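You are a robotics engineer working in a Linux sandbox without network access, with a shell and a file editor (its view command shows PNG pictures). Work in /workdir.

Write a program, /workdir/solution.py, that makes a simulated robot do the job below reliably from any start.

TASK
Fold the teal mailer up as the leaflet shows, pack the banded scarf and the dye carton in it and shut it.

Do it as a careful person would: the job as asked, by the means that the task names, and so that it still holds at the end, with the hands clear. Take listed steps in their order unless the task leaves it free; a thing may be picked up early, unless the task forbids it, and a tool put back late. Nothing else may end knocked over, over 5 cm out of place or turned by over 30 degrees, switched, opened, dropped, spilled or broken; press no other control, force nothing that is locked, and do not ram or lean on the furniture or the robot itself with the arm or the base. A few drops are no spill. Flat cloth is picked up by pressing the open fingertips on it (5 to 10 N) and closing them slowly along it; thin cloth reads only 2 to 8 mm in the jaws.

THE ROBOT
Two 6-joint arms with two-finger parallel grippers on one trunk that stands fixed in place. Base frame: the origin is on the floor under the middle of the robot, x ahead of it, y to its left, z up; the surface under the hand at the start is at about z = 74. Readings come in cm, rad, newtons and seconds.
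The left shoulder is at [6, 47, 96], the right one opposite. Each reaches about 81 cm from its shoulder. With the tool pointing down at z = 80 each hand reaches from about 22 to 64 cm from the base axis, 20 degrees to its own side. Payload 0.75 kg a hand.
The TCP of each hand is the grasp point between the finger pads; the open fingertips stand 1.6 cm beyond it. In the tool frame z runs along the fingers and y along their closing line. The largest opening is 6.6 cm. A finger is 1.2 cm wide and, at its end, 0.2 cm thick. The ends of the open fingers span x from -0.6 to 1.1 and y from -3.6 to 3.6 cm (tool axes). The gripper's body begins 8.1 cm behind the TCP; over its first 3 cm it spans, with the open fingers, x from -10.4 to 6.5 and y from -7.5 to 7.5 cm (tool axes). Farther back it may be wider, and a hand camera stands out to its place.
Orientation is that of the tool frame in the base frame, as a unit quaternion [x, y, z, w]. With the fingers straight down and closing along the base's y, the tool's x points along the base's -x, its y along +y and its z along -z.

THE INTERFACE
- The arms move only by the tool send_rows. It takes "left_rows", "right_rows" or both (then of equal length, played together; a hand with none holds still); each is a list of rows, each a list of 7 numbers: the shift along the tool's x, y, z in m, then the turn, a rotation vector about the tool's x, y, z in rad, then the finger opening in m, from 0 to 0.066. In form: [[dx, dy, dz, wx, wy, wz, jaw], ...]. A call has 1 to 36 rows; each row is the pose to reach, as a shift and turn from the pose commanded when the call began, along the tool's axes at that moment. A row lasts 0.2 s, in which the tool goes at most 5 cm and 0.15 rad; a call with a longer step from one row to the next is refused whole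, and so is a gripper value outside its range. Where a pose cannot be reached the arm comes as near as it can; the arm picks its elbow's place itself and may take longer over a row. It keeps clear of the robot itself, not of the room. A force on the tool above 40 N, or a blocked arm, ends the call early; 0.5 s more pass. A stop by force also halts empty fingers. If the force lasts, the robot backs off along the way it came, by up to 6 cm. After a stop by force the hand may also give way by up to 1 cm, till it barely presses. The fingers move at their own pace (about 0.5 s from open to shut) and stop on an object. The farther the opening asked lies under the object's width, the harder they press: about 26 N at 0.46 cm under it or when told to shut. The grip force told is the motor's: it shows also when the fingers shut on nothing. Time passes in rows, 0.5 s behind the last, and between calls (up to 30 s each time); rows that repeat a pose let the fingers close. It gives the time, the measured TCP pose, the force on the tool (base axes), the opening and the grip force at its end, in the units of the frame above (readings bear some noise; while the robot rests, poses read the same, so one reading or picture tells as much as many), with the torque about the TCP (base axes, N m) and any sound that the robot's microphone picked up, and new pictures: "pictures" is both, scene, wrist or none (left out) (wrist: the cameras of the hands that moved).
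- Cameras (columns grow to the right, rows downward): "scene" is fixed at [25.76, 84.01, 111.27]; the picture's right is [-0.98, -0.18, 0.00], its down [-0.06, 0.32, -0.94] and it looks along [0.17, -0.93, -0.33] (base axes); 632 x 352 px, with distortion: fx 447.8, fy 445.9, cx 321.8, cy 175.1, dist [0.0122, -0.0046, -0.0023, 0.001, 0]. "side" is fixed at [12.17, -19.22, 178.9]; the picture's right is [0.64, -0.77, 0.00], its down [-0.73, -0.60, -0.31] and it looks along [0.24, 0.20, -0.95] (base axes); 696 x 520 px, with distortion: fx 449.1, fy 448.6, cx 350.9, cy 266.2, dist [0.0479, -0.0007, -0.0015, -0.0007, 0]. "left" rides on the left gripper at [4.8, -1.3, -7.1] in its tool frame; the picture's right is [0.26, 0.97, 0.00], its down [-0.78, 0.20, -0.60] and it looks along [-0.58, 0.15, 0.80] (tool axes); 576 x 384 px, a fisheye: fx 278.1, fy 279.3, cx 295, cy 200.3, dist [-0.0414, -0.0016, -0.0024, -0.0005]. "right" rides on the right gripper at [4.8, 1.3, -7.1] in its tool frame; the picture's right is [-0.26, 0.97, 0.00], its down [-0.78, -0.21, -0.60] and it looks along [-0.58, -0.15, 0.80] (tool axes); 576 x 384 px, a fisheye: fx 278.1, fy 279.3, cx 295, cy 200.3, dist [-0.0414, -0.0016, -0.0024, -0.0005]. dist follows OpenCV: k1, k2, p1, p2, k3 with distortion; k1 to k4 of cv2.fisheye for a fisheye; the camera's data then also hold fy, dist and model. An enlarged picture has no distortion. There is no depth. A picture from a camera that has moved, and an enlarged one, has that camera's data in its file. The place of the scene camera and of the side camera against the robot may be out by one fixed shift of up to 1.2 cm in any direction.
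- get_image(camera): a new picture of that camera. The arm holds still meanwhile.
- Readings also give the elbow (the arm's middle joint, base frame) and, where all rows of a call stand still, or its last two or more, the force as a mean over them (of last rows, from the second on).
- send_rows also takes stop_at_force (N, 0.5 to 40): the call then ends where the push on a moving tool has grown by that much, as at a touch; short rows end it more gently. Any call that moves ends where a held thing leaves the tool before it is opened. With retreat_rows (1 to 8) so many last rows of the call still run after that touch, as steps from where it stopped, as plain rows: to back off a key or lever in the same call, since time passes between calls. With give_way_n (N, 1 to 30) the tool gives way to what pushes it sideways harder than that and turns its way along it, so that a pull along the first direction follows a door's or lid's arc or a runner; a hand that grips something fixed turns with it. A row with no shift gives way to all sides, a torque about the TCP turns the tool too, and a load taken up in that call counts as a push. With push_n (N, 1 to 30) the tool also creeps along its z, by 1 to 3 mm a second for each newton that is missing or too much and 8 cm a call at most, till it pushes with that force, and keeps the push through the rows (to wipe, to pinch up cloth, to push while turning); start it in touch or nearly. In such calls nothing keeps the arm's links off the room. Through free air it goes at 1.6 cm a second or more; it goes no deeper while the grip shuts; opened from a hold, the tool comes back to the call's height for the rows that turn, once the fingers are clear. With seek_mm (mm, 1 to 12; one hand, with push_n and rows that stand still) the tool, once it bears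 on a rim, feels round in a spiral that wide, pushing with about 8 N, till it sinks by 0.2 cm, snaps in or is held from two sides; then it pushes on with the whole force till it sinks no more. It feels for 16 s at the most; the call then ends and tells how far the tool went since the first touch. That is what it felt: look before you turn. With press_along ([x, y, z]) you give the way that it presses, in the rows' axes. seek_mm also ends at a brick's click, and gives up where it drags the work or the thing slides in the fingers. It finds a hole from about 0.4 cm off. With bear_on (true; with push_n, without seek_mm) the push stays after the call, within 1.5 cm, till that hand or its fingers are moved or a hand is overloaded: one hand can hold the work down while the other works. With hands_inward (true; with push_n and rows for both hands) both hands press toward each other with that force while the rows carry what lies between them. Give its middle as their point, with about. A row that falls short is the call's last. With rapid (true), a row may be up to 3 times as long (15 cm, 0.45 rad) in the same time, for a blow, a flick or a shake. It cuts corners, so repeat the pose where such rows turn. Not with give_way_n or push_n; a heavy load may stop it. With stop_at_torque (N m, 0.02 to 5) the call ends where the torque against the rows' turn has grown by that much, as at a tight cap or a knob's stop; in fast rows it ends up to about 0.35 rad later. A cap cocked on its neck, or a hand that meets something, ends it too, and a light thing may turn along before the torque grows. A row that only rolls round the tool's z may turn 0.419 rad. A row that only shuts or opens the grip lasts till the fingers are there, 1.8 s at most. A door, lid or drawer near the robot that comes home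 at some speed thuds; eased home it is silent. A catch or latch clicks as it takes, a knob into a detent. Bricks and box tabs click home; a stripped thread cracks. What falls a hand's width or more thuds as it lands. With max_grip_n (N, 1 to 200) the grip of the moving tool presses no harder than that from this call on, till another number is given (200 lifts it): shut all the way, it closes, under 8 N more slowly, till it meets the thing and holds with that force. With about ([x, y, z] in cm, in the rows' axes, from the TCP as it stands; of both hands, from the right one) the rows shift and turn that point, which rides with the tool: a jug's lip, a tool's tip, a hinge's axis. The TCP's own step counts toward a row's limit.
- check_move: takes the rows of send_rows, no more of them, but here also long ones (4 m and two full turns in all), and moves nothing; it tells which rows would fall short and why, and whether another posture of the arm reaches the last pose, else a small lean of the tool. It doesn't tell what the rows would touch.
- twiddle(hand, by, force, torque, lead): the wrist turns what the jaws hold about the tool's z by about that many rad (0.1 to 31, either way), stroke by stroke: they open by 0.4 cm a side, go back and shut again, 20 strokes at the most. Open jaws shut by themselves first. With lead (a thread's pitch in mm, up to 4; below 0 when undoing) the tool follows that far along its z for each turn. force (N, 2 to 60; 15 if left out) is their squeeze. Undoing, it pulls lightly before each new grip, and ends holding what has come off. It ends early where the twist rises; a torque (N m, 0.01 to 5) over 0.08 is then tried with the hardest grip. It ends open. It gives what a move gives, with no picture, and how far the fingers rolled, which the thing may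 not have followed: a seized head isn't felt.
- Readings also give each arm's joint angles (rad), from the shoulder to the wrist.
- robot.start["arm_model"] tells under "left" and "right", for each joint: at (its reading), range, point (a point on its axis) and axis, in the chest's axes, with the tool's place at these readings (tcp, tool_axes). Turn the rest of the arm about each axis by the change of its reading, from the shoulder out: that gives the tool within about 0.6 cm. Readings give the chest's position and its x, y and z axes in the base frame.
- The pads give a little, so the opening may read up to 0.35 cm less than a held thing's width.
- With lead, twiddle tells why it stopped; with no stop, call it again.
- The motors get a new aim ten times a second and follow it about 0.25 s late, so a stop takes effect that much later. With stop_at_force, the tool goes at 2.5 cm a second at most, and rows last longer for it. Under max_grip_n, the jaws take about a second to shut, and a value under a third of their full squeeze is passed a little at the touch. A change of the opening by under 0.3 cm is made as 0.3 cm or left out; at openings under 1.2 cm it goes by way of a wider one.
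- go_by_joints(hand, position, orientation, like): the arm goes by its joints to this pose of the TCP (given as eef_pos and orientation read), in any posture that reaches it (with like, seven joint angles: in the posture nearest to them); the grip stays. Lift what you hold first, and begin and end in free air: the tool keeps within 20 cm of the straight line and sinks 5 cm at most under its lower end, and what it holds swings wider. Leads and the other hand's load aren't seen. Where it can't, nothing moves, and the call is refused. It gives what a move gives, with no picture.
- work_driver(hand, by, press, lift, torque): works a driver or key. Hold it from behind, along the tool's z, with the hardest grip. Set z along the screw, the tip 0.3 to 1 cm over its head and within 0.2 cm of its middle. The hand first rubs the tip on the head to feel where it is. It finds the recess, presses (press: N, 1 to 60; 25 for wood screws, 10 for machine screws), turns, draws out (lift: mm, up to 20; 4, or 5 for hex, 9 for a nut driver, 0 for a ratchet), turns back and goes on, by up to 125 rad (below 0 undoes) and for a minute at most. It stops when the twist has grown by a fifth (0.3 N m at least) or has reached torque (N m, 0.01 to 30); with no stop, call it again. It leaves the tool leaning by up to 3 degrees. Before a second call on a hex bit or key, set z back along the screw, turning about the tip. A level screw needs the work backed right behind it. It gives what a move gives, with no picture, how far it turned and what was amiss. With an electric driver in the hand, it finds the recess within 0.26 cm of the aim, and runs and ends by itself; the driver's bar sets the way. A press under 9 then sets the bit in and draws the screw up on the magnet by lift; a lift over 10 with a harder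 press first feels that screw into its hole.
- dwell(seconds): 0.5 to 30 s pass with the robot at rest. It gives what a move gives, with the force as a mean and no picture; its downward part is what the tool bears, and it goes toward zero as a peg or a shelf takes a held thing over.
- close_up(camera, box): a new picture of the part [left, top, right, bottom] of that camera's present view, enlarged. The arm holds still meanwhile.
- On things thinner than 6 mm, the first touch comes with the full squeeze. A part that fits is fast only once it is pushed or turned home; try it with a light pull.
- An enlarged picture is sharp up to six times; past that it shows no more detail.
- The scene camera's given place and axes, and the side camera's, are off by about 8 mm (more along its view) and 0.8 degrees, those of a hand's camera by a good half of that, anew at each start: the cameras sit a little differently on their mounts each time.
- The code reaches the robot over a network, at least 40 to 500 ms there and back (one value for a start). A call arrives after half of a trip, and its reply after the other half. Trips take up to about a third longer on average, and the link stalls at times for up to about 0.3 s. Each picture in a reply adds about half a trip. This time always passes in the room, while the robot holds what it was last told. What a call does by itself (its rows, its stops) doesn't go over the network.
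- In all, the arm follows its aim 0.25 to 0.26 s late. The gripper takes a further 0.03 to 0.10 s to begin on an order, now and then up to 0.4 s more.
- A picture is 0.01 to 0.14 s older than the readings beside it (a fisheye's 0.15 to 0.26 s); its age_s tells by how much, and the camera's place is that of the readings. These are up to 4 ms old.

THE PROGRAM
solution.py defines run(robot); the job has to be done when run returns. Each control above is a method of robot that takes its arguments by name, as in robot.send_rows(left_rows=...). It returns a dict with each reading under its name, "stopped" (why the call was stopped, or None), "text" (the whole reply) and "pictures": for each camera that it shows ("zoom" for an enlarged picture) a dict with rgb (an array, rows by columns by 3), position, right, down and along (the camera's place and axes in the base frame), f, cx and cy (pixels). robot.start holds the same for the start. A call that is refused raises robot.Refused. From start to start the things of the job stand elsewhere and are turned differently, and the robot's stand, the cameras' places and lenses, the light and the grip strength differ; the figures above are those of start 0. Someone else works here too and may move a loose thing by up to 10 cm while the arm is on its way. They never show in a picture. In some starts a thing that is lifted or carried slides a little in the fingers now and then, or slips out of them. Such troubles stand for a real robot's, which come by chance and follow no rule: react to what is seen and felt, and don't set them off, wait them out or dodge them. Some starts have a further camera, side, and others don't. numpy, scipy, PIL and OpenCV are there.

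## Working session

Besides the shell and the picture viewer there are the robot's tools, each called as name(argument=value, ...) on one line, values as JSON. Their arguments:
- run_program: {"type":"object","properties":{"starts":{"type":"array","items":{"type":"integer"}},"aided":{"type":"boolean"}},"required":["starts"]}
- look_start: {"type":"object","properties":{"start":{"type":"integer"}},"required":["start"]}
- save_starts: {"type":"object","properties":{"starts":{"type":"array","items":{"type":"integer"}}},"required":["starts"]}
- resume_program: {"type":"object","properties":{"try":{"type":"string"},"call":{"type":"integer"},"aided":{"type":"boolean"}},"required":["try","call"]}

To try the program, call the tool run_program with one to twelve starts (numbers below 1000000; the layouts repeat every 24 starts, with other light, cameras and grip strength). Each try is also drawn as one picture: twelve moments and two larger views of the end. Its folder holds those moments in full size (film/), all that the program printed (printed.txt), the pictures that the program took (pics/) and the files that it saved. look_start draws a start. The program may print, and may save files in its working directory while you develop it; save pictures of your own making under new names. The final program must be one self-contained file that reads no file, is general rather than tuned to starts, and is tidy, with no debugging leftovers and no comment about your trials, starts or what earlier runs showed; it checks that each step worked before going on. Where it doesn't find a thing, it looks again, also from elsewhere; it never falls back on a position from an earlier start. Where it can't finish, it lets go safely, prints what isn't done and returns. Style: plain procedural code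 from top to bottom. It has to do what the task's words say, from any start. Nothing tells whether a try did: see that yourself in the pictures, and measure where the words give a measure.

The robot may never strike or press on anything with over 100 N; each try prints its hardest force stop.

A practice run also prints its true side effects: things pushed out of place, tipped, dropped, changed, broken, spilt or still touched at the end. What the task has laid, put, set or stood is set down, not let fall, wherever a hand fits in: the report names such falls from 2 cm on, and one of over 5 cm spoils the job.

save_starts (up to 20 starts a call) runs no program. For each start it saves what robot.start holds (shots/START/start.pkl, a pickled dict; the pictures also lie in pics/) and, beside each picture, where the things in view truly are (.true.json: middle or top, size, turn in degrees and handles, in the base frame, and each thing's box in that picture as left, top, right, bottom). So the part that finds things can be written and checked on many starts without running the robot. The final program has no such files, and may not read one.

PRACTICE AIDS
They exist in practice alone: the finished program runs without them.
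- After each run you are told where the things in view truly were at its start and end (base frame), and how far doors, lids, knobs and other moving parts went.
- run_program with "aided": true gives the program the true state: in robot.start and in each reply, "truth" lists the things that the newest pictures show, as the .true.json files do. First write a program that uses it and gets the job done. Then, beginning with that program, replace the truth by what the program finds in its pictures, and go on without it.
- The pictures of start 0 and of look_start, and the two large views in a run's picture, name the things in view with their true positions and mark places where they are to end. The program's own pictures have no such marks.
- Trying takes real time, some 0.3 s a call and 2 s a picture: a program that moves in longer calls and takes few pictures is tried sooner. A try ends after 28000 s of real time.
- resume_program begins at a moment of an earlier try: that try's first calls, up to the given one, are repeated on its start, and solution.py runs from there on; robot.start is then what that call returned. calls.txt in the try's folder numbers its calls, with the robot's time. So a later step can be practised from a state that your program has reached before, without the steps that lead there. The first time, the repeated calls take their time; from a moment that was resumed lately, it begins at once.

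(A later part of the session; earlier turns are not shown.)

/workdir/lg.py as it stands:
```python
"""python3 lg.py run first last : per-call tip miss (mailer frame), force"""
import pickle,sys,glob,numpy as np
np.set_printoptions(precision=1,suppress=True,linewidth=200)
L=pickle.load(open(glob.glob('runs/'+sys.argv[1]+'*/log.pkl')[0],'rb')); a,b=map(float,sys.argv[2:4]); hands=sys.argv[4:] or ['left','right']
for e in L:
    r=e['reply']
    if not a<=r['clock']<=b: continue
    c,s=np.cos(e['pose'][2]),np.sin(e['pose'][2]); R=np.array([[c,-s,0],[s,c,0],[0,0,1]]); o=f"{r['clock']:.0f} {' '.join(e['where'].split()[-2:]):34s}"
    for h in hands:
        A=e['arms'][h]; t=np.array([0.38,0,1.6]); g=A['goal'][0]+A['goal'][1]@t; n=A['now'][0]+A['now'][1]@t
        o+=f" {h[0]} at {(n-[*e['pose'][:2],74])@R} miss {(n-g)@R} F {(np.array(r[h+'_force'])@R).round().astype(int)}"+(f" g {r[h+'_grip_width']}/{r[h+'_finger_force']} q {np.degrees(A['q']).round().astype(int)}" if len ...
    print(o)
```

```bash
cd /workdir; python3 lg.py 079_start58 930 1140 left; echo; python3 lg.py 079_start58 930 975 right; cat st1.py; python3 st1.py 079 | tail -60
```

```text
930 look:808 pictures:517              l at [-18.1  -1.2  17.9] miss [-0.1 -0.2 -0.1] F [ 4  5 -3] g 6.47/0.1 q [ 40   0 115   4  59 -44]
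939 pinch_front_wall:862 fly:297       l at [-18.1  -1.3  18. ] miss [-0.1 -0.2 -0. ] F [ 4  4 -3] g 6.47/0.1 q [ 40   0 115   4  59 -44]
941 lift_side:1117 pinch_front_wall:863 l at [-18.1  -1.3  18. ] miss [-0.1 -0.1  0. ] F [ 5  4 -2] g 6.47/0.1 q [ 40   0 115   4  59 -44]
942 lift_side:1117 pinch_front_wall:864 l at [-18.1  -1.3  18. ] miss [-0.1 -0.1  0. ] F [ 5  3 -2] g 6.47/0.3 q [ 40   0 115   4  59 -44]
944 lift_side:1117 pinch_front_wall:865 l at [-18.1  -1.3  18. ] miss [-0.1 -0.1  0. ] F [ 3  4 -1] g 6.47/0.0 q [ 40   0 115   4  59 -44]
944 look:807 fly:297                   l at [-18.   -1.1  18.1] miss [-0.  -0.1  0.1] F [-6 -7 -1] g 6.47/0.0 q [ 39   0 115   5  59 -45]
945 look:808 pictures:517              l at [-18.1  -1.   18. ] miss [-0.1 -0.  -0. ] F [-7 -7  0] g 6.47/0.1 q [ 39   0 115   5  59 -45]
949 lift_edge:881 fly:297              l at [-20.   -0.5   2.7] miss [-0.1  0.1  0. ] F [2 3 4] g 5.88/0.1 q [  37   18  126    5   32 -134]
950 loosen_side:1038 lift_edge:883     l at [-20.   -0.4   0.7] miss [-0.   0.1  0. ] F [1 2 4] g 5.88/0.1 q [  37   22  126    6   28 -135]
955 loosen_side:1038 lift_edge:884     l at [-19.7  -0.5   0.3] miss [-0.5  0.   0.1] F [-22  -7  27] g 6.3/9.9 q [  38   23  125    5   29 -133]
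957 loosen_side:1038 lift_edge:885     l at [-19.2  -0.4   1.3] miss [-0.1  0.2 -0.2] F [-10   3  -8] g 6.16/5.5 q [  38   22  125    6   30 -134]
961 loosen_side:1038 lift_edge:887     l at [-16.5  -0.6   6.2] miss [-0.  -0.1 -0.2] F [ 5  7 -4] g 5.96/0.1 q [  36   13  128   25   29 -153]
963 loosen_side:1038 lift_edge:890     l at [-20.   -0.7   2.1] miss [-0.1 -0.1 -0. ] F [2 2 5] g 5.96/0.0 q [  38   19  126    5   31 -134]
964 loosen_side:1038 lift_edge:883     l at [-19.9  -0.7   0.7] miss [-0.  -0.1 -0. ] F [2 2 5] g 5.96/0.0 q [  38   22  126    6   28 -135]
968 loosen_side:1038 lift_edge:884     l at [-20.   -0.7   0.2] miss [-0.7 -0.2  0.1] F [-3 -2  6] g 6.02/1.8 q [  38   23  125    5   30 -133]
969 back_off:1553 attempt:1546         l at [-19.7  -0.7   0.3] miss [0.2 0.  0. ] F [3 2 4] g 6.58/0.1 q [  38   23  125    5   29 -133]
971 back_off:1555 attempt:1546         l at [-20.2  -0.6   4. ] miss [ 0.   0.1 -0.2] F [ 2  0 -8] g 6.61/0.1 q [  37   17  125    4   36 -132]
972 back_off:1555 attempt:1546         l at [-20.2  -0.8  11. ] miss [ 0.  -0.1 -0.3] F [-1  0 -7] g 6.61/0.1 q [  37    6  122    3   49 -131]
974 back_off:1553 attempt:1546         l at [-20.2  -0.7  11. ] miss [ 0.  -0.  -0.2] F [ 1  0 -7] g 6.61/0.1 q [  37    6  122    3   49 -131]
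975 back_off:1555 attempt:1546         l at [-20.1  -0.7  11.1] miss [ 0.1 -0.  -0.1] F [ 2  1 -7] g 6.61/0.1 q [  37    6  122    3   49 -131]
976 back_off:1555 attempt:1546         l at [-20.1  -0.7  11.1] miss [ 0.1 -0.  -0.1] F [ 1  1 -7] g 6.61/0.1 q [  37    6  122    3   49 -131]
977 fly:296 anchor:255                 l at [-20.2  -0.7  11.2] miss [ 0. -0.  0.] F [ 0  0 -8] g 6.61/0.0 q [  37    6  122    3   50 -130]
978 fly:296 anchor:255                 l at [-20.3  -0.7  11.2] miss [-0.  0.  0.] F [ 0  0 -8] g 6.61/0.1 q [  37    6  122    3   50 -130]
985 look:807 fly:297                   l at [-17.9  -1.1  18.3] miss [ 0.1 -0.1  0.3] F [ 1  1 -6] g 6.61/0.1 q [ 39   0 114   5  60 -45]
986 look:808 pictures:517              l at [-17.9  -1.1  18.3] miss [ 0.1 -0.1  0.3] F [ 1  2 -4] g 6.61/0.1 q [ 39   0 114   5  60 -45]
997 pinch_front_wall:862 fly:297       l at [-17.7  -1.1  18.5] miss [ 0.3 -0.1  0.5] F [ 3  3 -3] g 6.61/0.1 q [ 39   0 114   5  60 -45]
998 lift_side:1117 pinch_front_wall:863 l at [-17.7  -1.1  18.5] miss [0.3 0.  0.5] F [ 3  4 -2] g 6.61/0.1 q [ 39   0 114   5  60 -45]
1000 lift_side:1117 pinch_front_wall:864 l at [-17.7  -1.   18.5] miss [0.3 0.1 0.5] F [ 3  3 -1] g 6.61/0.1 q [ 39   0 114   5  59 -45]
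1001 lift_side:1117 pinch_front_wall:865 l at [-17.7  -1.   18.5] miss [0.3 0.1 0.5] F [ 3  3 -1] g 6.61/0.1 q [ 39   0 114   5  59 -45]
1002 look:807 fly:297                   l at [-17.7  -0.9  18.5] miss [0.3 0.1 0.5] F [6 4 1] g 6.61/0.0 q [ 39   0 114   5  59 -47]
1003 look:808 pictures:517              l at [-17.8  -0.9  18.5] miss [0.2 0.1 0.5] F [5 3 0] g 6.61/0.0 q [ 39   0 114   5  59 -47]
1006 lift_edge:881 fly:297              l at [-20.   -0.6   2.7] miss [-0.  -0.1  0.2] F [2 2 4] g 5.99/0.2 q [  37   18  126    5   32 -135]
1008 loosen_side:1038 lift_edge:883     l at [-20.   -0.7   0.5] miss [-0.1 -0.1 -0.1] F [0 0 5] g 5.99/0.1 q [  37   22  126    5   28 -135]
1012 loosen_side:1038 lift_edge:884     l at [-20.   -0.8   0.2] miss [-0.8 -0.2  0.2] F [-3 -2  6] g 6.05/1.5 q [  37   23  125    5   30 -133]
1013 back_off:1553 attempt:1546         l at [-19.8  -0.7   0.3] miss [0.2 0.1 0. ] F [4 2 4] g 6.58/0.2 q [  38   23  125    5   29 -133]
1014 back_off:1555 attempt:1546         l at [-20.3  -0.6   4. ] miss [ 0.   0.1 -0.3] F [ 1  0 -7] g 6.61/0.1 q [  37   17  125    4   36 -133]
1016 back_off:1555 attempt:1546         l at [-20.3  -0.6  10.9] miss [-0.1  0.1 -0.3] F [-1  0 -8] g 6.61/0.0 q [  37    6  122    3   49 -131]
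1017 back_off:1553 attempt:1546         l at [-20.3  -0.6  11. ] miss [-0.1  0.1 -0.2] F [ 0  1 -8] g 6.61/0.1 q [  37    6  122    3   49 -131]
1018 back_off:1555 attempt:1546         l at [-20.3  -0.6  11.1] miss [-0.1  0.1 -0.2] F [ 1  1 -6] g 6.61/0.1 q [  37    6  122    3   49 -131]
1020 back_off:1555 attempt:1546         l at [-20.3  -0.6  11.1] miss [ 0.   0.1 -0.1] F [ 0  1 -6] g 6.61/0.1 q [  37    6  122    3   49 -131]
1021 fly:296 anchor:255                 l at [-20.2  -0.5  11.3] miss [0.1 0.2 0.1] F [ 3  3 -7] g 6.61/0.1 q [  37    6  122    3   49 -131]
1022 fly:296 anchor:255                 l at [-20.2  -0.5  11.3] miss [0.1 0.2 0.1] F [ 3  4 -6] g 6.61/0.0 q [  37    6  122    3   49 -131]
1028 look:807 fly:297                   l at [-17.9  -1.1  18. ] miss [ 0.1 -0.1  0. ] F [ 3  2 -5] g 6.61/0.0 q [ 39   0 114   5  59 -46]
1029 look:808 pictures:517              l at [-17.9  -1.1  18. ] miss [ 0.1 -0.1  0. ] F [ 1  2 -5] g 6.61/0.0 q [ 39   0 114   5  59 -46]
1040 pinch_front_wall:862 fly:297       l at [-17.7  -1.1  18.5] miss [ 0.3 -0.   0.5] F [ 2  2 -3] g 6.61/0.0 q [ 39   0 114   5  59 -46]
1042 lift_side:1117 pinch_front_wall:863 l at [-17.7  -1.1  18.5] miss [0.3 0.  0.5] F [ 2  2 -2] g 6.61/0.0 q [ 39   0 114   5  59 -46]
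1044 lift_side:1117 pinch_front_wall:864 l at [-17.7  -1.1  18.5] miss [0.3 0.  0.5] F [ 1  1 -4] g 6.61/0.1 q [ 39   0 114   5  59 -46]
1045 lift_side:1117 pinch_front_wall:865 l at [-17.7  -1.1  18.5] miss [0.3 0.  0.5] F [ 2  2 -3] g 6.61/0.1 q [ 39   0 114   5  59 -46]
1045 look:807 fly:297                   l at [-17.7  -1.1  18.5] miss [ 0.3 -0.1  0.5] F [-4 -3  2] g 6.61/0.1 q [ 39   0 114   5  59 -47]
1046 look:808 pictures:517              l at [-17.7  -1.1  18.5] miss [ 0.3 -0.1  0.5] F [-2 -1  3] g 6.61/0.0 q [ 39   0 114   5  59 -47]
1050 lift_edge:881 fly:297              l at [-20.   -0.5   2.4] miss [-0.1 -0.  -0.1] F [1 2 5] g 5.99/0.0 q [  37   19  126    5   32 -136]
1051 loosen_side:1038 lift_edge:883     l at [-20.1  -0.6   0.5] miss [-0.1 -0.  -0.1] F [0 0 5] g 5.99/0.1 q [  37   22  126    6   29 -136]
1056 loosen_side:1038 lift_edge:884     l at [-19.7  -0.5   0.3] miss [-0.5  0.   0.3] F [ 0 -1  0] g 6.3/0.1 q [  37   23  125    5   29 -134]
1057 back_off:1553 attempt:1546         l at [-19.8  -0.5   0.3] miss [-0.1 -0.  -0. ] F [-2 -3  0] g 6.61/0.1 q [  37   23  125    5   29 -134]
1058 back_off:1555 attempt:1546         l at [-20.3  -0.6   4. ] miss [-0.3 -0.1 -0.3] F [ 1  0 -7] g 6.61/0.0 q [  36   17  125    4   36 -133]
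1060 back_off:1555 attempt:1546         l at [-20.2  -0.5  10.9] miss [-0.2 -0.1 -0.3] F [-1  0 -8] g 6.61/0.1 q [  36    7  122    3   49 -132]
1061 back_off:1553 attempt:1546         l at [-20.2  -0.5  11.1] miss [-0.2  0.  -0.2] F [ 0 -1 -8] g 6.61/0.0 q [  36    7  122    3   49 -132]
1062 back_off:1555 attempt:1546         l at [-20.2  -0.4  11.1] miss [-0.2  0.1 -0.1] F [ 1  0 -8] g 6.61/0.1 q [  36    7  122    3   49 -132]
1064 back_off:1555 attempt:1546         l at [-20.1  -0.3  11.2] miss [-0.1  0.1 -0. ] F [ 2  1 -7] g 6.61/0.0 q [  36    6  122    3   49 -132]
1065 fly:296 anchor:255                 l at [-20.1  -0.3  11.3] miss [-0.1  0.1  0. ] F [-1 -1 -7] g 6.61/0.1 q [  36    6  121    3   49 -131]
1066 fly:296 anchor:255                 l at [-20.1  -0.3  11.3] miss [-0.1  0.1  0. ] F [ 0  0 -7] g 6.61/0.1 q [  36    6  121    3   49 -131]
1073 look:807 fly:297                   l at [-17.9  -1.1  18.2] miss [ 0.1 -0.1  0.2] F [ 2  2 -6] g 6.61/0.0 q [ 38   0 114   5  59 -46]
1074 look:808 pictures:517              l at [-17.9  -1.1  18.2] miss [ 0.1 -0.1  0.2] F [ 3  3 -5] g 6.61/0.0 q [ 38   0 114   5  59 -46]
1084 pinch_front_wall:862 fly:297       l at [-17.7  -1.2  18.4] miss [ 0.2 -0.   0.4] F [ 4  3 -2] g 6.61/0.0 q [ 38   0 114   5  59 -46]
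1086 lift_side:1117 pinch_front_wall:863 l at [-17.7  -1.2  18.4] miss [ 0.2 -0.   0.4] F [ 5  3 -1] g 6.61/0.1 q [ 38   0 114   5  59 -46]
1088 lift_side:1117 pinch_front_wall:864 l at [-17.7  -1.2  18.4] miss [ 0.2 -0.   0.4] F [ 3  5 -1] g 6.61/0.1 q [ 38   0 114   5  59 -46]
1089 lift_side:1117 pinch_front_wall:865 l at [-17.7  -1.2  18.4] miss [ 0.2 -0.   0.4] F [ 4  4 -2] g 6.61/0.0 q [ 38   0 114   5  59 -46]
1089 look:807 fly:297                   l at [-17.9  -1.   18.4] miss [ 0.1 -0.   0.4] F [-5 -5 -1] g 6.61/0.1 q [ 38   0 114   5  59 -48]
1090 look:808 pictures:517              l at [-17.9  -1.   18.4] miss [0.1 0.  0.4] F [-5 -6 -2] g 6.61/0.1 q [ 38   0 114   5  59 -48]
1094 lift_edge:881 fly:297              l at [-20.   -0.6   2.6] miss [-0.1 -0.1  0. ] F [1 2 4] g 5.99/0.1 q [  36   19  126    5   32 -136]
1095 loosen_side:1038 lift_edge:883     l at [-20.   -0.5   0.7] miss [-0.1 -0.   0. ] F [0 1 4] g 5.99/0.1 q [  36   22  126    6   29 -137]
1100 loosen_side:1038 lift_edge:884     l at [-19.8  -0.4   0.3] miss [-0.6  0.1  0.2] F [-26 -10  25] g 6.27/9.5 q [  36   23  125    5   29 -134]
1102 loosen_side:1038 lift_edge:885     l at [-18.8  -0.4   1.4] miss [ 0.3  0.1 -0. ] F [-6  1 -7] g 6.08/2.8 q [  37   22  124    6   30 -135]
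1105 loosen_side:1038 lift_edge:887     l at [-16.5  -0.5   5.9] miss [-0.1  0.  -0.5] F [ 6  7 -6] g 6.02/0.4 q [  35   14  127   25   30 -154]
1107 loosen_side:1038 lift_edge:890     l at [-19.9  -0.7   1.9] miss [ 0.1 -0.1 -0.2] F [-1 -2  5] g 5.99/0.1 q [  36   20  125    5   31 -136]
1108 loosen_side:1038 lift_edge:883     l at [-19.8  -0.6   0.6] miss [ 0.1 -0.  -0. ] F [1 0 4] g 5.99/0.1 q [  36   22  125    6   29 -137]
1114 loosen_side:1038 lift_edge:884     l at [-19.6  -0.4   0.3] miss [-0.4  0.1  0.2] F [-24  -7  26] g 6.3/9.9 q [  37   23  125    5   29 -134]
1116 loosen_side:1038 lift_edge:885     l at [-18.4  -0.3   1.5] miss [0.7 0.2 0.1] F [-5 -1 -6] g 6.05/1.3 q [  38   21  124    6   29 -135]
1120 loosen_side:1038 lift_edge:887     l at [-16.6  -0.6   5.9] miss [-0.1 -0.1 -0.5] F [ 5  8 -5] g 6.02/0.3 q [  35   14  127   25   30 -154]
1122 loosen_side:1038 lift_edge:890     l at [-19.9  -0.4   2. ] miss [ 0.1  0.1 -0. ] F [1 2 5] g 5.99/0.0 q [  36   20  125    5   31 -136]
1123 loosen_side:1038 lift_edge:883     l at [-19.8  -0.4   0.7] miss [0.1 0.1 0. ] F [2 2 5] g 5.99/0.0 q [  36   22  125    6   29 -137]
1127 loosen_side:1038 lift_edge:884     l at [-18.9  -0.4   0.3] miss [0.4 0.1 0.2] F [-11  -3   7] g 6.08/2.1 q [  37   23  124    6   28 -135]
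1129 loosen_side:1038 lift_edge:885     l at [-18.5  -0.4   1.5] miss [0.6 0.1 0.1] F [-4  1 -7] g 6.02/0.2 q [  38   21  124    6   30 -134]
1131 loosen_side:1038 lift_edge:890     l at [-19.9  -0.4   2.2] miss [0.  0.2 0.2] F [3 1 5] g 5.99/0.0 q [  36   19  126    5   31 -136]
1132 loosen_side:1038 lift_edge:883     l at [-20.   -0.3   0.9] miss [-0.   0.2  0.2] F [2 2 6] g 5.99/0.1 q [  36   22  126    6   29 -136]
1137 loosen_side:1038 lift_edge:884     l at [-19.9  -0.4   0.3] miss [-0.7  0.1  0.2] F [-3 -2  4] g 6.05/1.7 q [  36   23  125    5   29 -135]
1139 back_off:1553 attempt:1546         l at [-19.8  -0.4   0.3] miss [0.1 0.  0. ] F [3 1 4] g 6.58/0.1 q [  36   23  125    5   29 -135]
1140 back_off:1555 attempt:1546         l at [-20.3  -0.6   3.9] miss [-0.1 -0.2 -0.4] F [ 2  0 -7] g 6.61/0.1 q [  36   17  125    4   36 -134]

930 look:808 pictures:517              r at [18.  -0.9 18. ] miss [0.  0.1 0. ] F [ 4 -4  1] g 6.47/0.1 q [ 45  24  81   6  72 -56]
939 pinch_front_wall:862 fly:297       r at [ 5.4 -6.   8.6] miss [-0.1 -0.2  0.1] F [ 8 -8  3] g 3.42/0.2 q [ 52  31  95  39  39 105]
941 lift_side:1117 pinch_front_wall:863 r at [ 3.6 -5.7  4. ] miss [-0. -0.  0.] F [ 8 -7  5] g 3.42/0.1 q [ 54  39  92  43  35 102]
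942 lift_side:1117 pinch_front_wall:864 r at [ 3.5 -5.6  3.9] miss [-0.1  0.1 -0.1] F [ 5 -5  5] g 0.17/32.9 q [ 54  39  92  43  34 101]
944 lift_side:1117 pinch_front_wall:865 r at [ 3.4 -5.5  4. ] miss [-0.2  0.1  0. ] F [ 6 -4 13] g 0.17/32.7 q [ 54  39  92  43  34 101]
944 look:807 fly:297                   r at [ 3.4 -5.5  4. ] miss [-0.2  0.1  0. ] F [ 6 -5 13] g 0.17/32.6 q [ 54  39  92  43  34 101]
945 look:808 pictures:517              r at [ 3.4 -5.5  4. ] miss [-0.2  0.1  0. ] F [ 5 -4 15] g 0.17/32.9 q [ 54  39  92  43  34 101]
949 lift_edge:881 fly:297              r at [ 3.5 -5.7  4. ] miss [-0.1  0.1 -0. ] F [ 5 -4 15] g 0.17/32.8 q [ 54  39  92  43  34 101]
950 loosen_side:1038 lift_edge:883     r at [ 3.4 -5.7  4. ] miss [-0.2  0.2  0. ] F [ 5 -4 14] g 0.17/32.8 q [ 54  39  92  43  34 101]
955 loosen_side:1038 lift_edge:884     r at [ 3.4 -5.7  4. ] miss [-0.2  0.2  0. ] F [ 4 -2 14] g 0.17/33.3 q [ 54  39  92  43  34 101]
957 loosen_side:1038 lift_edge:885     r at [ 3.5 -5.6  4. ] miss [-0.1  0.2  0. ] F [ 5 -4 14] g 0.17/33.0 q [ 53  39  92  43  34 101]
961 loosen_side:1038 lift_edge:887     r at [ 3.5 -5.6  4. ] miss [-0.1  0.2  0. ] F [ 4 -3 15] g 0.17/33.5 q [ 53  39  92  43  34 101]
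963 loosen_side:1038 lift_edge:890     r at [ 3.5 -5.6  4. ] miss [-0.1  0.2  0. ] F [ 3 -2 14] g 0.17/32.7 q [ 53  39  92  43  34 101]
964 loosen_side:1038 lift_edge:883     r at [ 3.5 -5.6  4. ] miss [-0.1  0.2  0. ] F [ 4 -2 15] g 0.17/33.2 q [ 53  39  92  43  34 101]
968 loosen_side:1038 lift_edge:884     r at [ 3.5 -5.6  4. ] miss [-0.1  0.2  0. ] F [ 2 -2  1] g 0.17/33.4 q [ 53  39  92  43  34 101]
969 back_off:1553 attempt:1546         r at [ 3.5 -5.6  4. ] miss [-0.  0.  0.] F [ 1 -2 -1] g 0.17/33.4 q [ 53  39  92  43  34 101]
971 back_off:1555 attempt:1546         r at [ 3.5 -5.6  4. ] miss [-0.  0.  0.] F [ 1 -1  0] g 0.17/32.5 q [ 53  39  92  43  34 101]
972 back_off:1555 attempt:1546         r at [ 3.5 -5.6  4. ] miss [-0.  0.  0.] F [ 2 -1  0] g 0.17/33.3 q [ 53  39  92  43  34 101]
974 back_off:1553 attempt:1546         r at [ 3.5 -5.6  4. ] miss [-0.  0.  0.] F [-2  2 -1] g 3.19/0.0 q [ 53  39  92  43  34 101]
975 back_off:1555 attempt:1546         r at [ 5.7 -5.5  7.1] miss [ 0.   0.1 -0.3] F [-9  9 -8] g 3.19/0.0 q [ 51  33  95  41  37 101]
import pickle,glob,numpy as np,sys
np.set_printoptions(precision=2,suppress=True,linewidth=200)
for d in sorted(sum([glob.glob(f'runs/{p}_*') for p in sys.argv[1:]],[])):
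    try: L=pickle.load(open(d+'/log.pkl','rb'))
    except Exception: continue
    i=1
    while i<len(L)-4:
        w=L[i]['where'].split()
        if w and w[-1].startswith('lift_edge') and 'fly' in L[i-1]['where'] or w and w[-1].startswith('lift_edge') and L[i-1]['where'].split()[-1].startswith('lift_edge') and int(L[i-1]['where'].split()[-1].split(':')[1])>int(w[-1].split(':')[1]):
            e=L[i]; h=min(('left','right'),key=lambda h:abs(e['arms'][h]['jaw']-6.0)); o=f"{d[5:]:12s} {w[-2][:11]} {h[0]} {e['reply']['clock']:5.0f}"
            for e in L[i:i+4]:
                A=e['arms'][h]; c,s=np.cos(e['pose'][2]),np.sin(e['pose'][2]); R=np.array([[c,-s,0],[s,c,0],[0,0,1]]); t=np.array([0.38,0,1.6])
                m=(A['now'][0]+A['now'][1]@t-A['goal'][0]-A['goal'][1]@t)@R
                o+=f" | x{m[0]*(1 if h=='left' else -1):+.1f} z{m[2]:+.2f} Fz{e['reply'][h+'_force'][2]:+3.0f} g{e['reply'][h+'_finger_force']:4.1f}"
            print(o)
        i+=1
079_start48  loosen_ear: l   124 | x-0.0 z-0.21 Fz +4 g 0.1 | x+0.2 z+0.02 Fz+12 g 4.9 | x+0.1 z-0.38 Fz -7 g 3.8 | x-0.3 z-0.75 Fz -5 g 2.1
079_start48  loosen_ear: l   197 | x-0.1 z-0.31 Fz +4 g 0.0 | x-0.1 z-0.05 Fz+10 g 6.3 | x-0.2 z-0.51 Fz -8 g 6.5 | x-0.4 z-0.39 Fz -3 g 4.3
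079_start48  loosen_side r   634 | x-0.2 z-0.17 Fz +3 g 0.1 | x-0.2 z+0.15 Fz+13 g 6.6 | x-0.2 z-0.42 Fz -8 g 6.7 | x-0.4 z-0.09 Fz -0 g 1.6
079_start48  loosen_side l   802 | x-0.1 z-0.16 Fz +5 g 0.1 | x+0.0 z+0.31 Fz+18 g 7.5 | x-0.1 z-0.52 Fz-10 g 7.2 | x-0.5 z-0.35 Fz -1 g 1.2
079_start49  loosen_ear: l   142 | x+0.1 z-0.09 Fz +4 g 0.1 | x+0.0 z-0.05 Fz+13 g 5.5 | x-0.1 z-0.40 Fz -6 g 3.9 | x-0.2 z-0.22 Fz -3 g 2.1
079_start49  loosen_ear: l   249 | x+0.1 z-0.12 Fz +6 g 0.1 | x+0.2 z-0.02 Fz +8 g 2.8 | x+0.1 z-0.32 Fz -8 g 4.1 | x-0.0 z-0.28 Fz -6 g 2.4
079_start49  loosen_side r   795 | x-0.0 z-0.09 Fz +4 g 0.0 | x-0.2 z+0.00 Fz+14 g 7.2 | x-0.3 z-0.51 Fz -7 g 5.8 | x-0.3 z-0.16 Fz +4 g 1.8
079_start49  loosen_side l  1004 | x-0.1 z+0.00 Fz +5 g 0.0 | x-0.1 z-0.03 Fz+12 g 6.6 | x-0.2 z-0.36 Fz -8 g 5.4 | x-0.3 z-0.36 Fz -3 g 1.2
079_start50  loosen_ear: l   105 | x-0.2 z-0.10 Fz +4 g 0.0 | x-0.0 z-0.03 Fz +8 g 5.3 | x-0.0 z-0.57 Fz -6 g 6.2 | x-0.3 z-0.48 Fz -4 g 2.2
079_start50  loosen_ear: l   178 | x+0.1 z+0.05 Fz +4 g 0.1 | x+0.1 z-0.03 Fz +5 g 3.2 | x+0.0 z-0.29 Fz -7 g 3.6 | x-0.1 z-0.18 Fz -6 g 1.8
079_start50  loosen_side r   691 | x-0.0 z+0.05 Fz +4 g 0.2 | x-0.2 z+0.19 Fz+11 g 6.6 | x-0.2 z-0.38 Fz -7 g 6.6 | x-0.5 z-0.17 Fz +3 g 1.8
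079_start50  loosen_side l   862 | x-0.0 z+0.05 Fz +5 g 0.0 | x-0.1 z-0.09 Fz+16 g 7.4 | x-0.2 z-0.35 Fz -8 g 5.9 | x-0.4 z-0.21 Fz +1 g 2.2
079_start51  loosen_ear: l   130 | x-0.0 z-0.11 Fz +4 g 0.0 | x+0.1 z-0.04 Fz +7 g 5.0 | x+0.0 z-0.38 Fz -6 g 4.0 | x-0.1 z-0.35 Fz -3 g 2.5
079_start51  loosen_ear: l   206 | x+0.2 z+0.10 Fz +4 g 0.0 | x+0.2 z-0.05 Fz +7 g 3.9 | x+0.1 z-0.24 Fz -7 g 4.3 | x+0.0 z-0.18 Fz -4 g 2.3
079_start51  loosen_side r   743 | x-0.1 z-0.07 Fz +4 g 0.0 | x-0.3 z+0.03 Fz+10 g 7.2 | x-0.2 z-0.36 Fz -7 g 6.3 | x-0.4 z-0.18 Fz +3 g 1.7
079_start51  loosen_side l   914 | x+0.0 z-0.16 Fz +4 g 0.0 | x-0.2 z-0.16 Fz +8 g 7.0 | x-0.1 z-0.24 Fz -6 g 5.4 | x-0.3 z-0.46 Fz -2 g 0.8
079_start52  loosen_ear: l   182 | x-0.0 z-0.14 Fz +4 g 0.1 | x-0.1 z-0.08 Fz +8 g 4.9 | x-0.1 z-0.43 Fz -7 g 4.5 | x-0.2 z-0.31 Fz -4 g 3.0
079_start52  loosen_ear: l   260 | x+0.2 z+0.00 Fz +5 g 0.1 | x+0.1 z-0.03 Fz +5 g 3.7 | x+0.0 z-0.16 Fz -9 g 5.8 | x+0.1 z+0.02 Fz -4 g 2.8
079_start52  loosen_side r   788 | x-0.0 z+0.02 Fz +4 g 0.2 | x-0.2 z+0.24 Fz+13 g 7.8 | x-0.3 z-0.51 Fz -6 g 5.6 | x-0.5 z-0.15 Fz +3 g 2.0
079_start52  loosen_side l  1019 | x-0.0 z-0.02 Fz +5 g 0.0 | x-0.6 z+0.30 Fz +4 g 0.1 | x+0.1 z+0.04 Fz +2 g 0.0 | x-0.2 z-0.22 Fz -7 g 0.1
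079_start52  loosen_side l  1067 | x-0.2 z-0.04 Fz +5 g 0.1 | x-0.1 z+0.25 Fz+20 g 6.1 | x-0.1 z-0.30 Fz -9 g 6.1 | x-0.3 z-0.46 Fz -5 g 0.9
079_start53  loosen_ear: l   107 | x+0.1 z-0.16 Fz +5 g 0.1 | x-0.1 z-0.03 Fz +9 g 5.6 | x+0.0 z-0.44 Fz -7 g 5.0 | x-0.2 z-0.29 Fz -3 g 2.8
079_start53  loosen_ear: l   181 | x+0.0 z+0.04 Fz +4 g 0.1 | x+0.1 z+0.02 Fz +7 g 3.4 | x+0.1 z-0.21 Fz -8 g 4.9 | x-0.0 z-0.11 Fz -5 g 1.9
079_start53  loosen_side r   698 | x+0.0 z-0.04 Fz +4 g 0.1 | x-0.0 z-0.03 Fz+10 g 6.5 | x-0.1 z-0.63 Fz -6 g 5.9 | x-0.2 z-0.22 Fz +3 g 2.2
079_start53  loosen_side l   899 | x-0.0 z+0.04 Fz +4 g 0.1 | x-0.5 z+0.14 Fz+25 g 9.4 | x-0.2 z-0.38 Fz -8 g 5.5 | x-0.3 z-0.18 Fz +1 g 2.5
079_start54  loosen_ear: l   141 | x+0.0 z-0.23 Fz +4 g 0.0 | x-0.0 z-0.02 Fz+11 g 5.4 | x-0.1 z-0.38 Fz -6 g 4.2 | x-0.3 z-0.36 Fz -3 g 2.6
079_start54  loosen_ear: l   223 | x+0.2 z+0.04 Fz +5 g 0.1 | x+0.1 z-0.00 Fz+10 g 3.2 | x+0.1 z-0.21 Fz -8 g 4.8 | x-0.0 z-0.07 Fz -5 g 1.6
079_start54  loosen_side r   766 | x-0.2 z-0.21 Fz +4 g 0.0 | x-0.1 z+0.03 Fz+11 g 6.8 | x-0.1 z-0.07 Fz -6 g 5.9 | x-0.5 z-0.33 Fz -1 g 1.9
079_start54  loosen_side l   976 | x-0.1 z+0.02 Fz +6 g 0.1 | x-0.1 z+0.10 Fz+14 g 6.6 | x-0.2 z-0.44 Fz -9 g 7.0 | x-0.3 z-0.46 Fz -4 g 1.1
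079_start55  loosen_ear: l    98 | x+0.1 z-0.12 Fz +4 g 0.1 | x-0.0 z+0.00 Fz+12 g 5.1 | x-0.0 z-0.52 Fz -6 g 4.1 | x-0.3 z-0.51 Fz -5 g 2.3
079_start55  loosen_ear: l   170 | x+0.1 z+0.04 Fz +5 g 0.1 | x-0.2 z-0.10 Fz +9 g 5.5 | x-0.2 z-0.34 Fz -8 g 4.9 | x-0.3 z-0.30 Fz -3 g 3.7
079_start55  loosen_side r   691 | x-0.1 z-0.06 Fz +4 g 0.0 | x-0.2 z+0.04 Fz+11 g 6.7 | x-0.2 z-0.39 Fz -7 g 4.9 | x-0.3 z-0.75 Fz -3 g 1.2
079_start55  loosen_side l   888 | x+0.0 z+0.00 Fz +4 g 0.1 | x-0.1 z+0.01 Fz+12 g 6.6 | x-0.2 z-0.35 Fz -8 g 5.5 | x-0.1 z-0.46 Fz -3 g 1.3
079_start56  loosen_ear: l   163 | x-0.2 z-0.22 Fz +4 g 0.0 | x+0.0 z-0.01 Fz+11 g 5.8 | x-0.0 z-0.45 Fz -6 g 3.5 | x-0.3 z-0.56 Fz -3 g 3.4
079_start56  loosen_ear: l   243 | x+0.1 z-0.06 Fz +4 g 0.1 | x+0.2 z+0.01 Fz+13 g 5.3 | x+0.1 z-0.29 Fz -7 g 6.1 | x-0.0 z-0.14 Fz -5 g 2.1
079_start56  loosen_side r   709 | x-0.1 z-0.07 Fz +3 g 0.1 | x-0.3 z+0.25 Fz+13 g 6.1 | x-0.3 z-0.21 Fz -6 g 4.4 | x-0.6 z-0.31 Fz +2 g 2.0
079_start56  loosen_side l   858 | x-0.1 z-0.13 Fz +4 g 0.0 | x-0.1 z+0.16 Fz+12 g 6.5 | x-0.2 z-0.58 Fz -8 g 6.8 | x-0.4 z-0.63 Fz -3 g 1.0
079_start57  loosen_ear: l   145 | x-0.0 z-0.16 Fz +4 g 0.0 | x+0.0 z-0.04 Fz +9 g 5.1 | x-0.0 z-0.45 Fz -6 g 4.6 | x-0.2 z-0.42 Fz -3 g 3.2
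079_start57  loosen_ear: l   217 | x-0.0 z+0.03 Fz +5 g 0.1 | x+0.0 z-0.02 Fz+10 g 4.1 | x+0.0 z-0.18 Fz -8 g 4.2 | x+0.1 z-0.02 Fz -4 g 2.6
079_start57  loosen_side r   711 | x+0.2 z+0.16 Fz +4 g 0.0 | x-0.2 z+0.17 Fz+13 g 7.3 | x-0.3 z-0.78 Fz -7 g 5.3 | x-0.3 z-0.12 Fz +3 g 2.1
079_start57  loosen_side l   898 | x+0.1 z-0.03 Fz +5 g 0.1 | x-0.1 z+0.16 Fz+12 g 6.1 | x-0.1 z-0.32 Fz -8 g 5.7 | x-0.3 z-0.24 Fz +0 g 1.4
079_start58  loosen_ear: l   100 | x+0.1 z-0.16 Fz +4 g 0.1 | x+0.0 z-0.05 Fz+10 g 5.0 | x+0.1 z-0.36 Fz -7 g 4.6 | x-0.1 z-0.23 Fz -5 g 1.8
079_start58  loosen_ear: l   168 | x+0.1 z-0.10 Fz +5 g 0.1 | x+0.1 z-0.04 Fz+11 g 3.9 | x+0.1 z-0.15 Fz -9 g 5.1 | x+0.2 z-0.02 Fz -6 g 0.1
079_start58  loosen_ear: l   181 | x-0.3 z-0.03 Fz +5 g 0.0 | x+0.3 z+0.02 Fz+10 g 2.7 | x+0.6 z+0.19 Fz -6 g 2.3 | x+0.3 z+0.04 Fz -8 g 0.6
079_start58  loosen_side r   763 | x+0.1 z-0.00 Fz +4 g 0.1 | x-0.2 z+0.27 Fz+13 g 6.8 | x-0.2 z-0.58 Fz -7 g 6.2 | x-0.2 z-0.06 Fz +2 g 2.4
079_start58  loosen_side l   950 | x-0.0 z+0.01 Fz +4 g 0.1 | x-0.5 z+0.12 Fz+27 g 9.9 | x-0.1 z-0.23 Fz -8 g 5.5 | x-0.0 z-0.17 Fz -4 g 0.1
079_start58  loosen_side l   964 | x-0.0 z-0.01 Fz +5 g 0.0 | x-0.7 z+0.11 Fz +6 g 1.8 | x+0.2 z+0.04 Fz +4 g 0.1 | x+0.0 z-0.21 Fz -8 g 0.1
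079_start58  loosen_side l  1008 | x-0.1 z-0.10 Fz +5 g 0.1 | x-0.8 z+0.22 Fz +6 g 1.5 | x+0.2 z+0.04 Fz +4 g 0.2 | x+0.0 z-0.28 Fz -7 g 0.1
079_start58  loosen_side l  1051 | x-0.1 z-0.07 Fz +5 g 0.1 | x-0.5 z+0.28 Fz +0 g 0.1 | x-0.1 z-0.00 Fz -0 g 0.1 | x-0.3 z-0.29 Fz -7 g 0.0
079_start58  loosen_side l  1095 | x-0.1 z+0.00 Fz +4 g 0.1 | x-0.6 z+0.21 Fz+25 g 9.5 | x+0.3 z-0.02 Fz -7 g 2.8 | x-0.1 z-0.47 Fz -6 g 0.4
079_start58  loosen_side l  1108 | x+0.1 z-0.03 Fz +4 g 0.1 | x-0.4 z+0.20 Fz+26 g 9.9 | x+0.7 z+0.13 Fz -6 g 1.3 | x-0.1 z-0.49 Fz -5 g 0.3
079_start58  loosen_side l  1123 | x+0.1 z+0.05 Fz +5 g 0.0 | x+0.4 z+0.23 Fz +7 g 2.1 | x+0.6 z+0.12 Fz -7 g 0.2 | x+0.0 z+0.17 Fz +5 g 0.0
079_start58  loosen_side l  1132 | x-0.0 z+0.21 Fz +6 g 0.1 | x-0.7 z+0.20 Fz +4 g 1.7 | x+0.1 z+0.01 Fz +4 g 0.1 | x-0.1 z-0.40 Fz -7 g 0.1
079_start59  loosen_ear: l   127 | x+0.1 z-0.07 Fz +4 g 0.0 | x+0.1 z+0.02 Fz +7 g 3.0 | x+0.1 z-0.37 Fz -7 g 2.5 | x-0.0 z-0.37 Fz -5 g 2.1
079_start59  loosen_ear: l   199 | x+0.1 z+0.04 Fz +5 g 0.2 | x+0.0 z-0.06 Fz +9 g 5.7 | x+0.0 z-0.11 Fz -8 g 4.0 | x+0.1 z-0.01 Fz -5 g 2.4
079_start59  loosen_side r   694 | x+0.0 z-0.04 Fz +3 g 0.1 | x-0.0 z-0.08 Fz+10 g 5.6 | x-0.0 z-0.45 Fz -6 g 6.4 | x-0.6 z-0.45 Fz +2 g 2.4
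079_start59  loosen_side l   882 | x+0.0 z-0.05 Fz +4 g 0.2 | x-0.1 z-0.06 Fz +7 g 5.0 | x-0.2 z-0.37 Fz -8 g 6.1 | x-0.1 z-0.38 Fz -5 g 1.2
```

```bash
cd /workdir; for s in 52 57 59; do echo == $s; grep -n -A3 -B3 BLOCKED runs/079_start$s/log.txt | cut -c1-250; done; ls runs/079_start58
```

```text
== 52
46-[995] fold_sides/stage (36.7,8.1,-79) 
47-[1013] fold_sides/lift_side/look_while_held (36.8,8.3,-79) 
48-[1024]   TEXT fold_sides/lift_side/loosen_side/lift_edge stopped in row 20 (left hand): the force on the tool passed its limit at 40 N (the readings are from after the stop); the commanded pose is now the measured one
49:[1024] BLOCKED stopped in row 20 (left hand): the force on the tool passed its limit at 40 N (the readings are from after the ['lift_side:1120', 'loosen_side:1038', 'lift_edge:884', 'go:822', 'play:237']
50-[1043] fold_sides (36.7,8.3,-79) lo=-3 lt=4 li=4
51-[1062] fold_sides/lift_side/look_while_held (36.8,8.3,-79) 
52-[1112] fold_sides (36.9,8.6,-79) lo=32 lt=8 li=22
== 57
1-[21] cal 8 0.044 (29.0,26.6,-91) err  [-0.5  0.2 -0.4  0.5  0.3  2.8] [ 0.3  0.3 -0.8  0.   0.2  0.9]
2-[30] slide (29.0,26.6,-91) > (36.5,17.0,-90) goal (36.5,17.0,-90)
3-[39]   TEXT get_ready/stage/drag_blank stopped in row 7 (left hand): the force on the tool passed its limit at 40 N (the readings are from after the stop); the commanded pose is now the measured one
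4:[39] BLOCKED stopped in row 7 (left hand): the force on the tool passed its limit at 40 N (the readings are from after the  ['drag_blank:1325', 'play:237']
5-[53] get_ready/stage (30.0,25.3,-92) 
6-[53] slide (30.0,25.3,-92) > (36.5,17.0,-90) goal (36.5,17.0,-90)
7-[76] get_ready/stage (35.8,18.6,-89) 
== 59
1-[22] cal 8 0.053 (32.5,24.4,-84) err  [-1.4 -0.1 -0.1  4.3 -0.1 -0.9] [ 1.8  1.3 -0.8 -6.5 -0.8  1.6]
2-[30] slide (32.5,24.4,-84) > (36.5,21.0,-90) goal (36.5,21.0,-90)
3-[40]   TEXT get_ready/stage/drag_blank stopped in row 11 (left hand): the force on the tool passed its limit at 40 N (the readings are from after the stop); the commanded pose is now the measured one
4:[40] BLOCKED stopped in row 11 (left hand): the force on the tool passed its limit at 40 N (the readings are from after the ['drag_blank:1325', 'play:237']
5-[54] get_ready/stage (34.7,23.1,-87) 
6-[54] slide (34.7,23.1,-87) > (36.5,21.0,-90) goal (36.5,21.0,-90)
7-[76] get_ready/stage (36.4,21.8,-89) 
calls.txt
film
film.png
fold_ears.state
log.pkl
log.txt
looks.pkl
pics
printed.txt
raise_walls.state
ready.state
room.npy
solution.py
```

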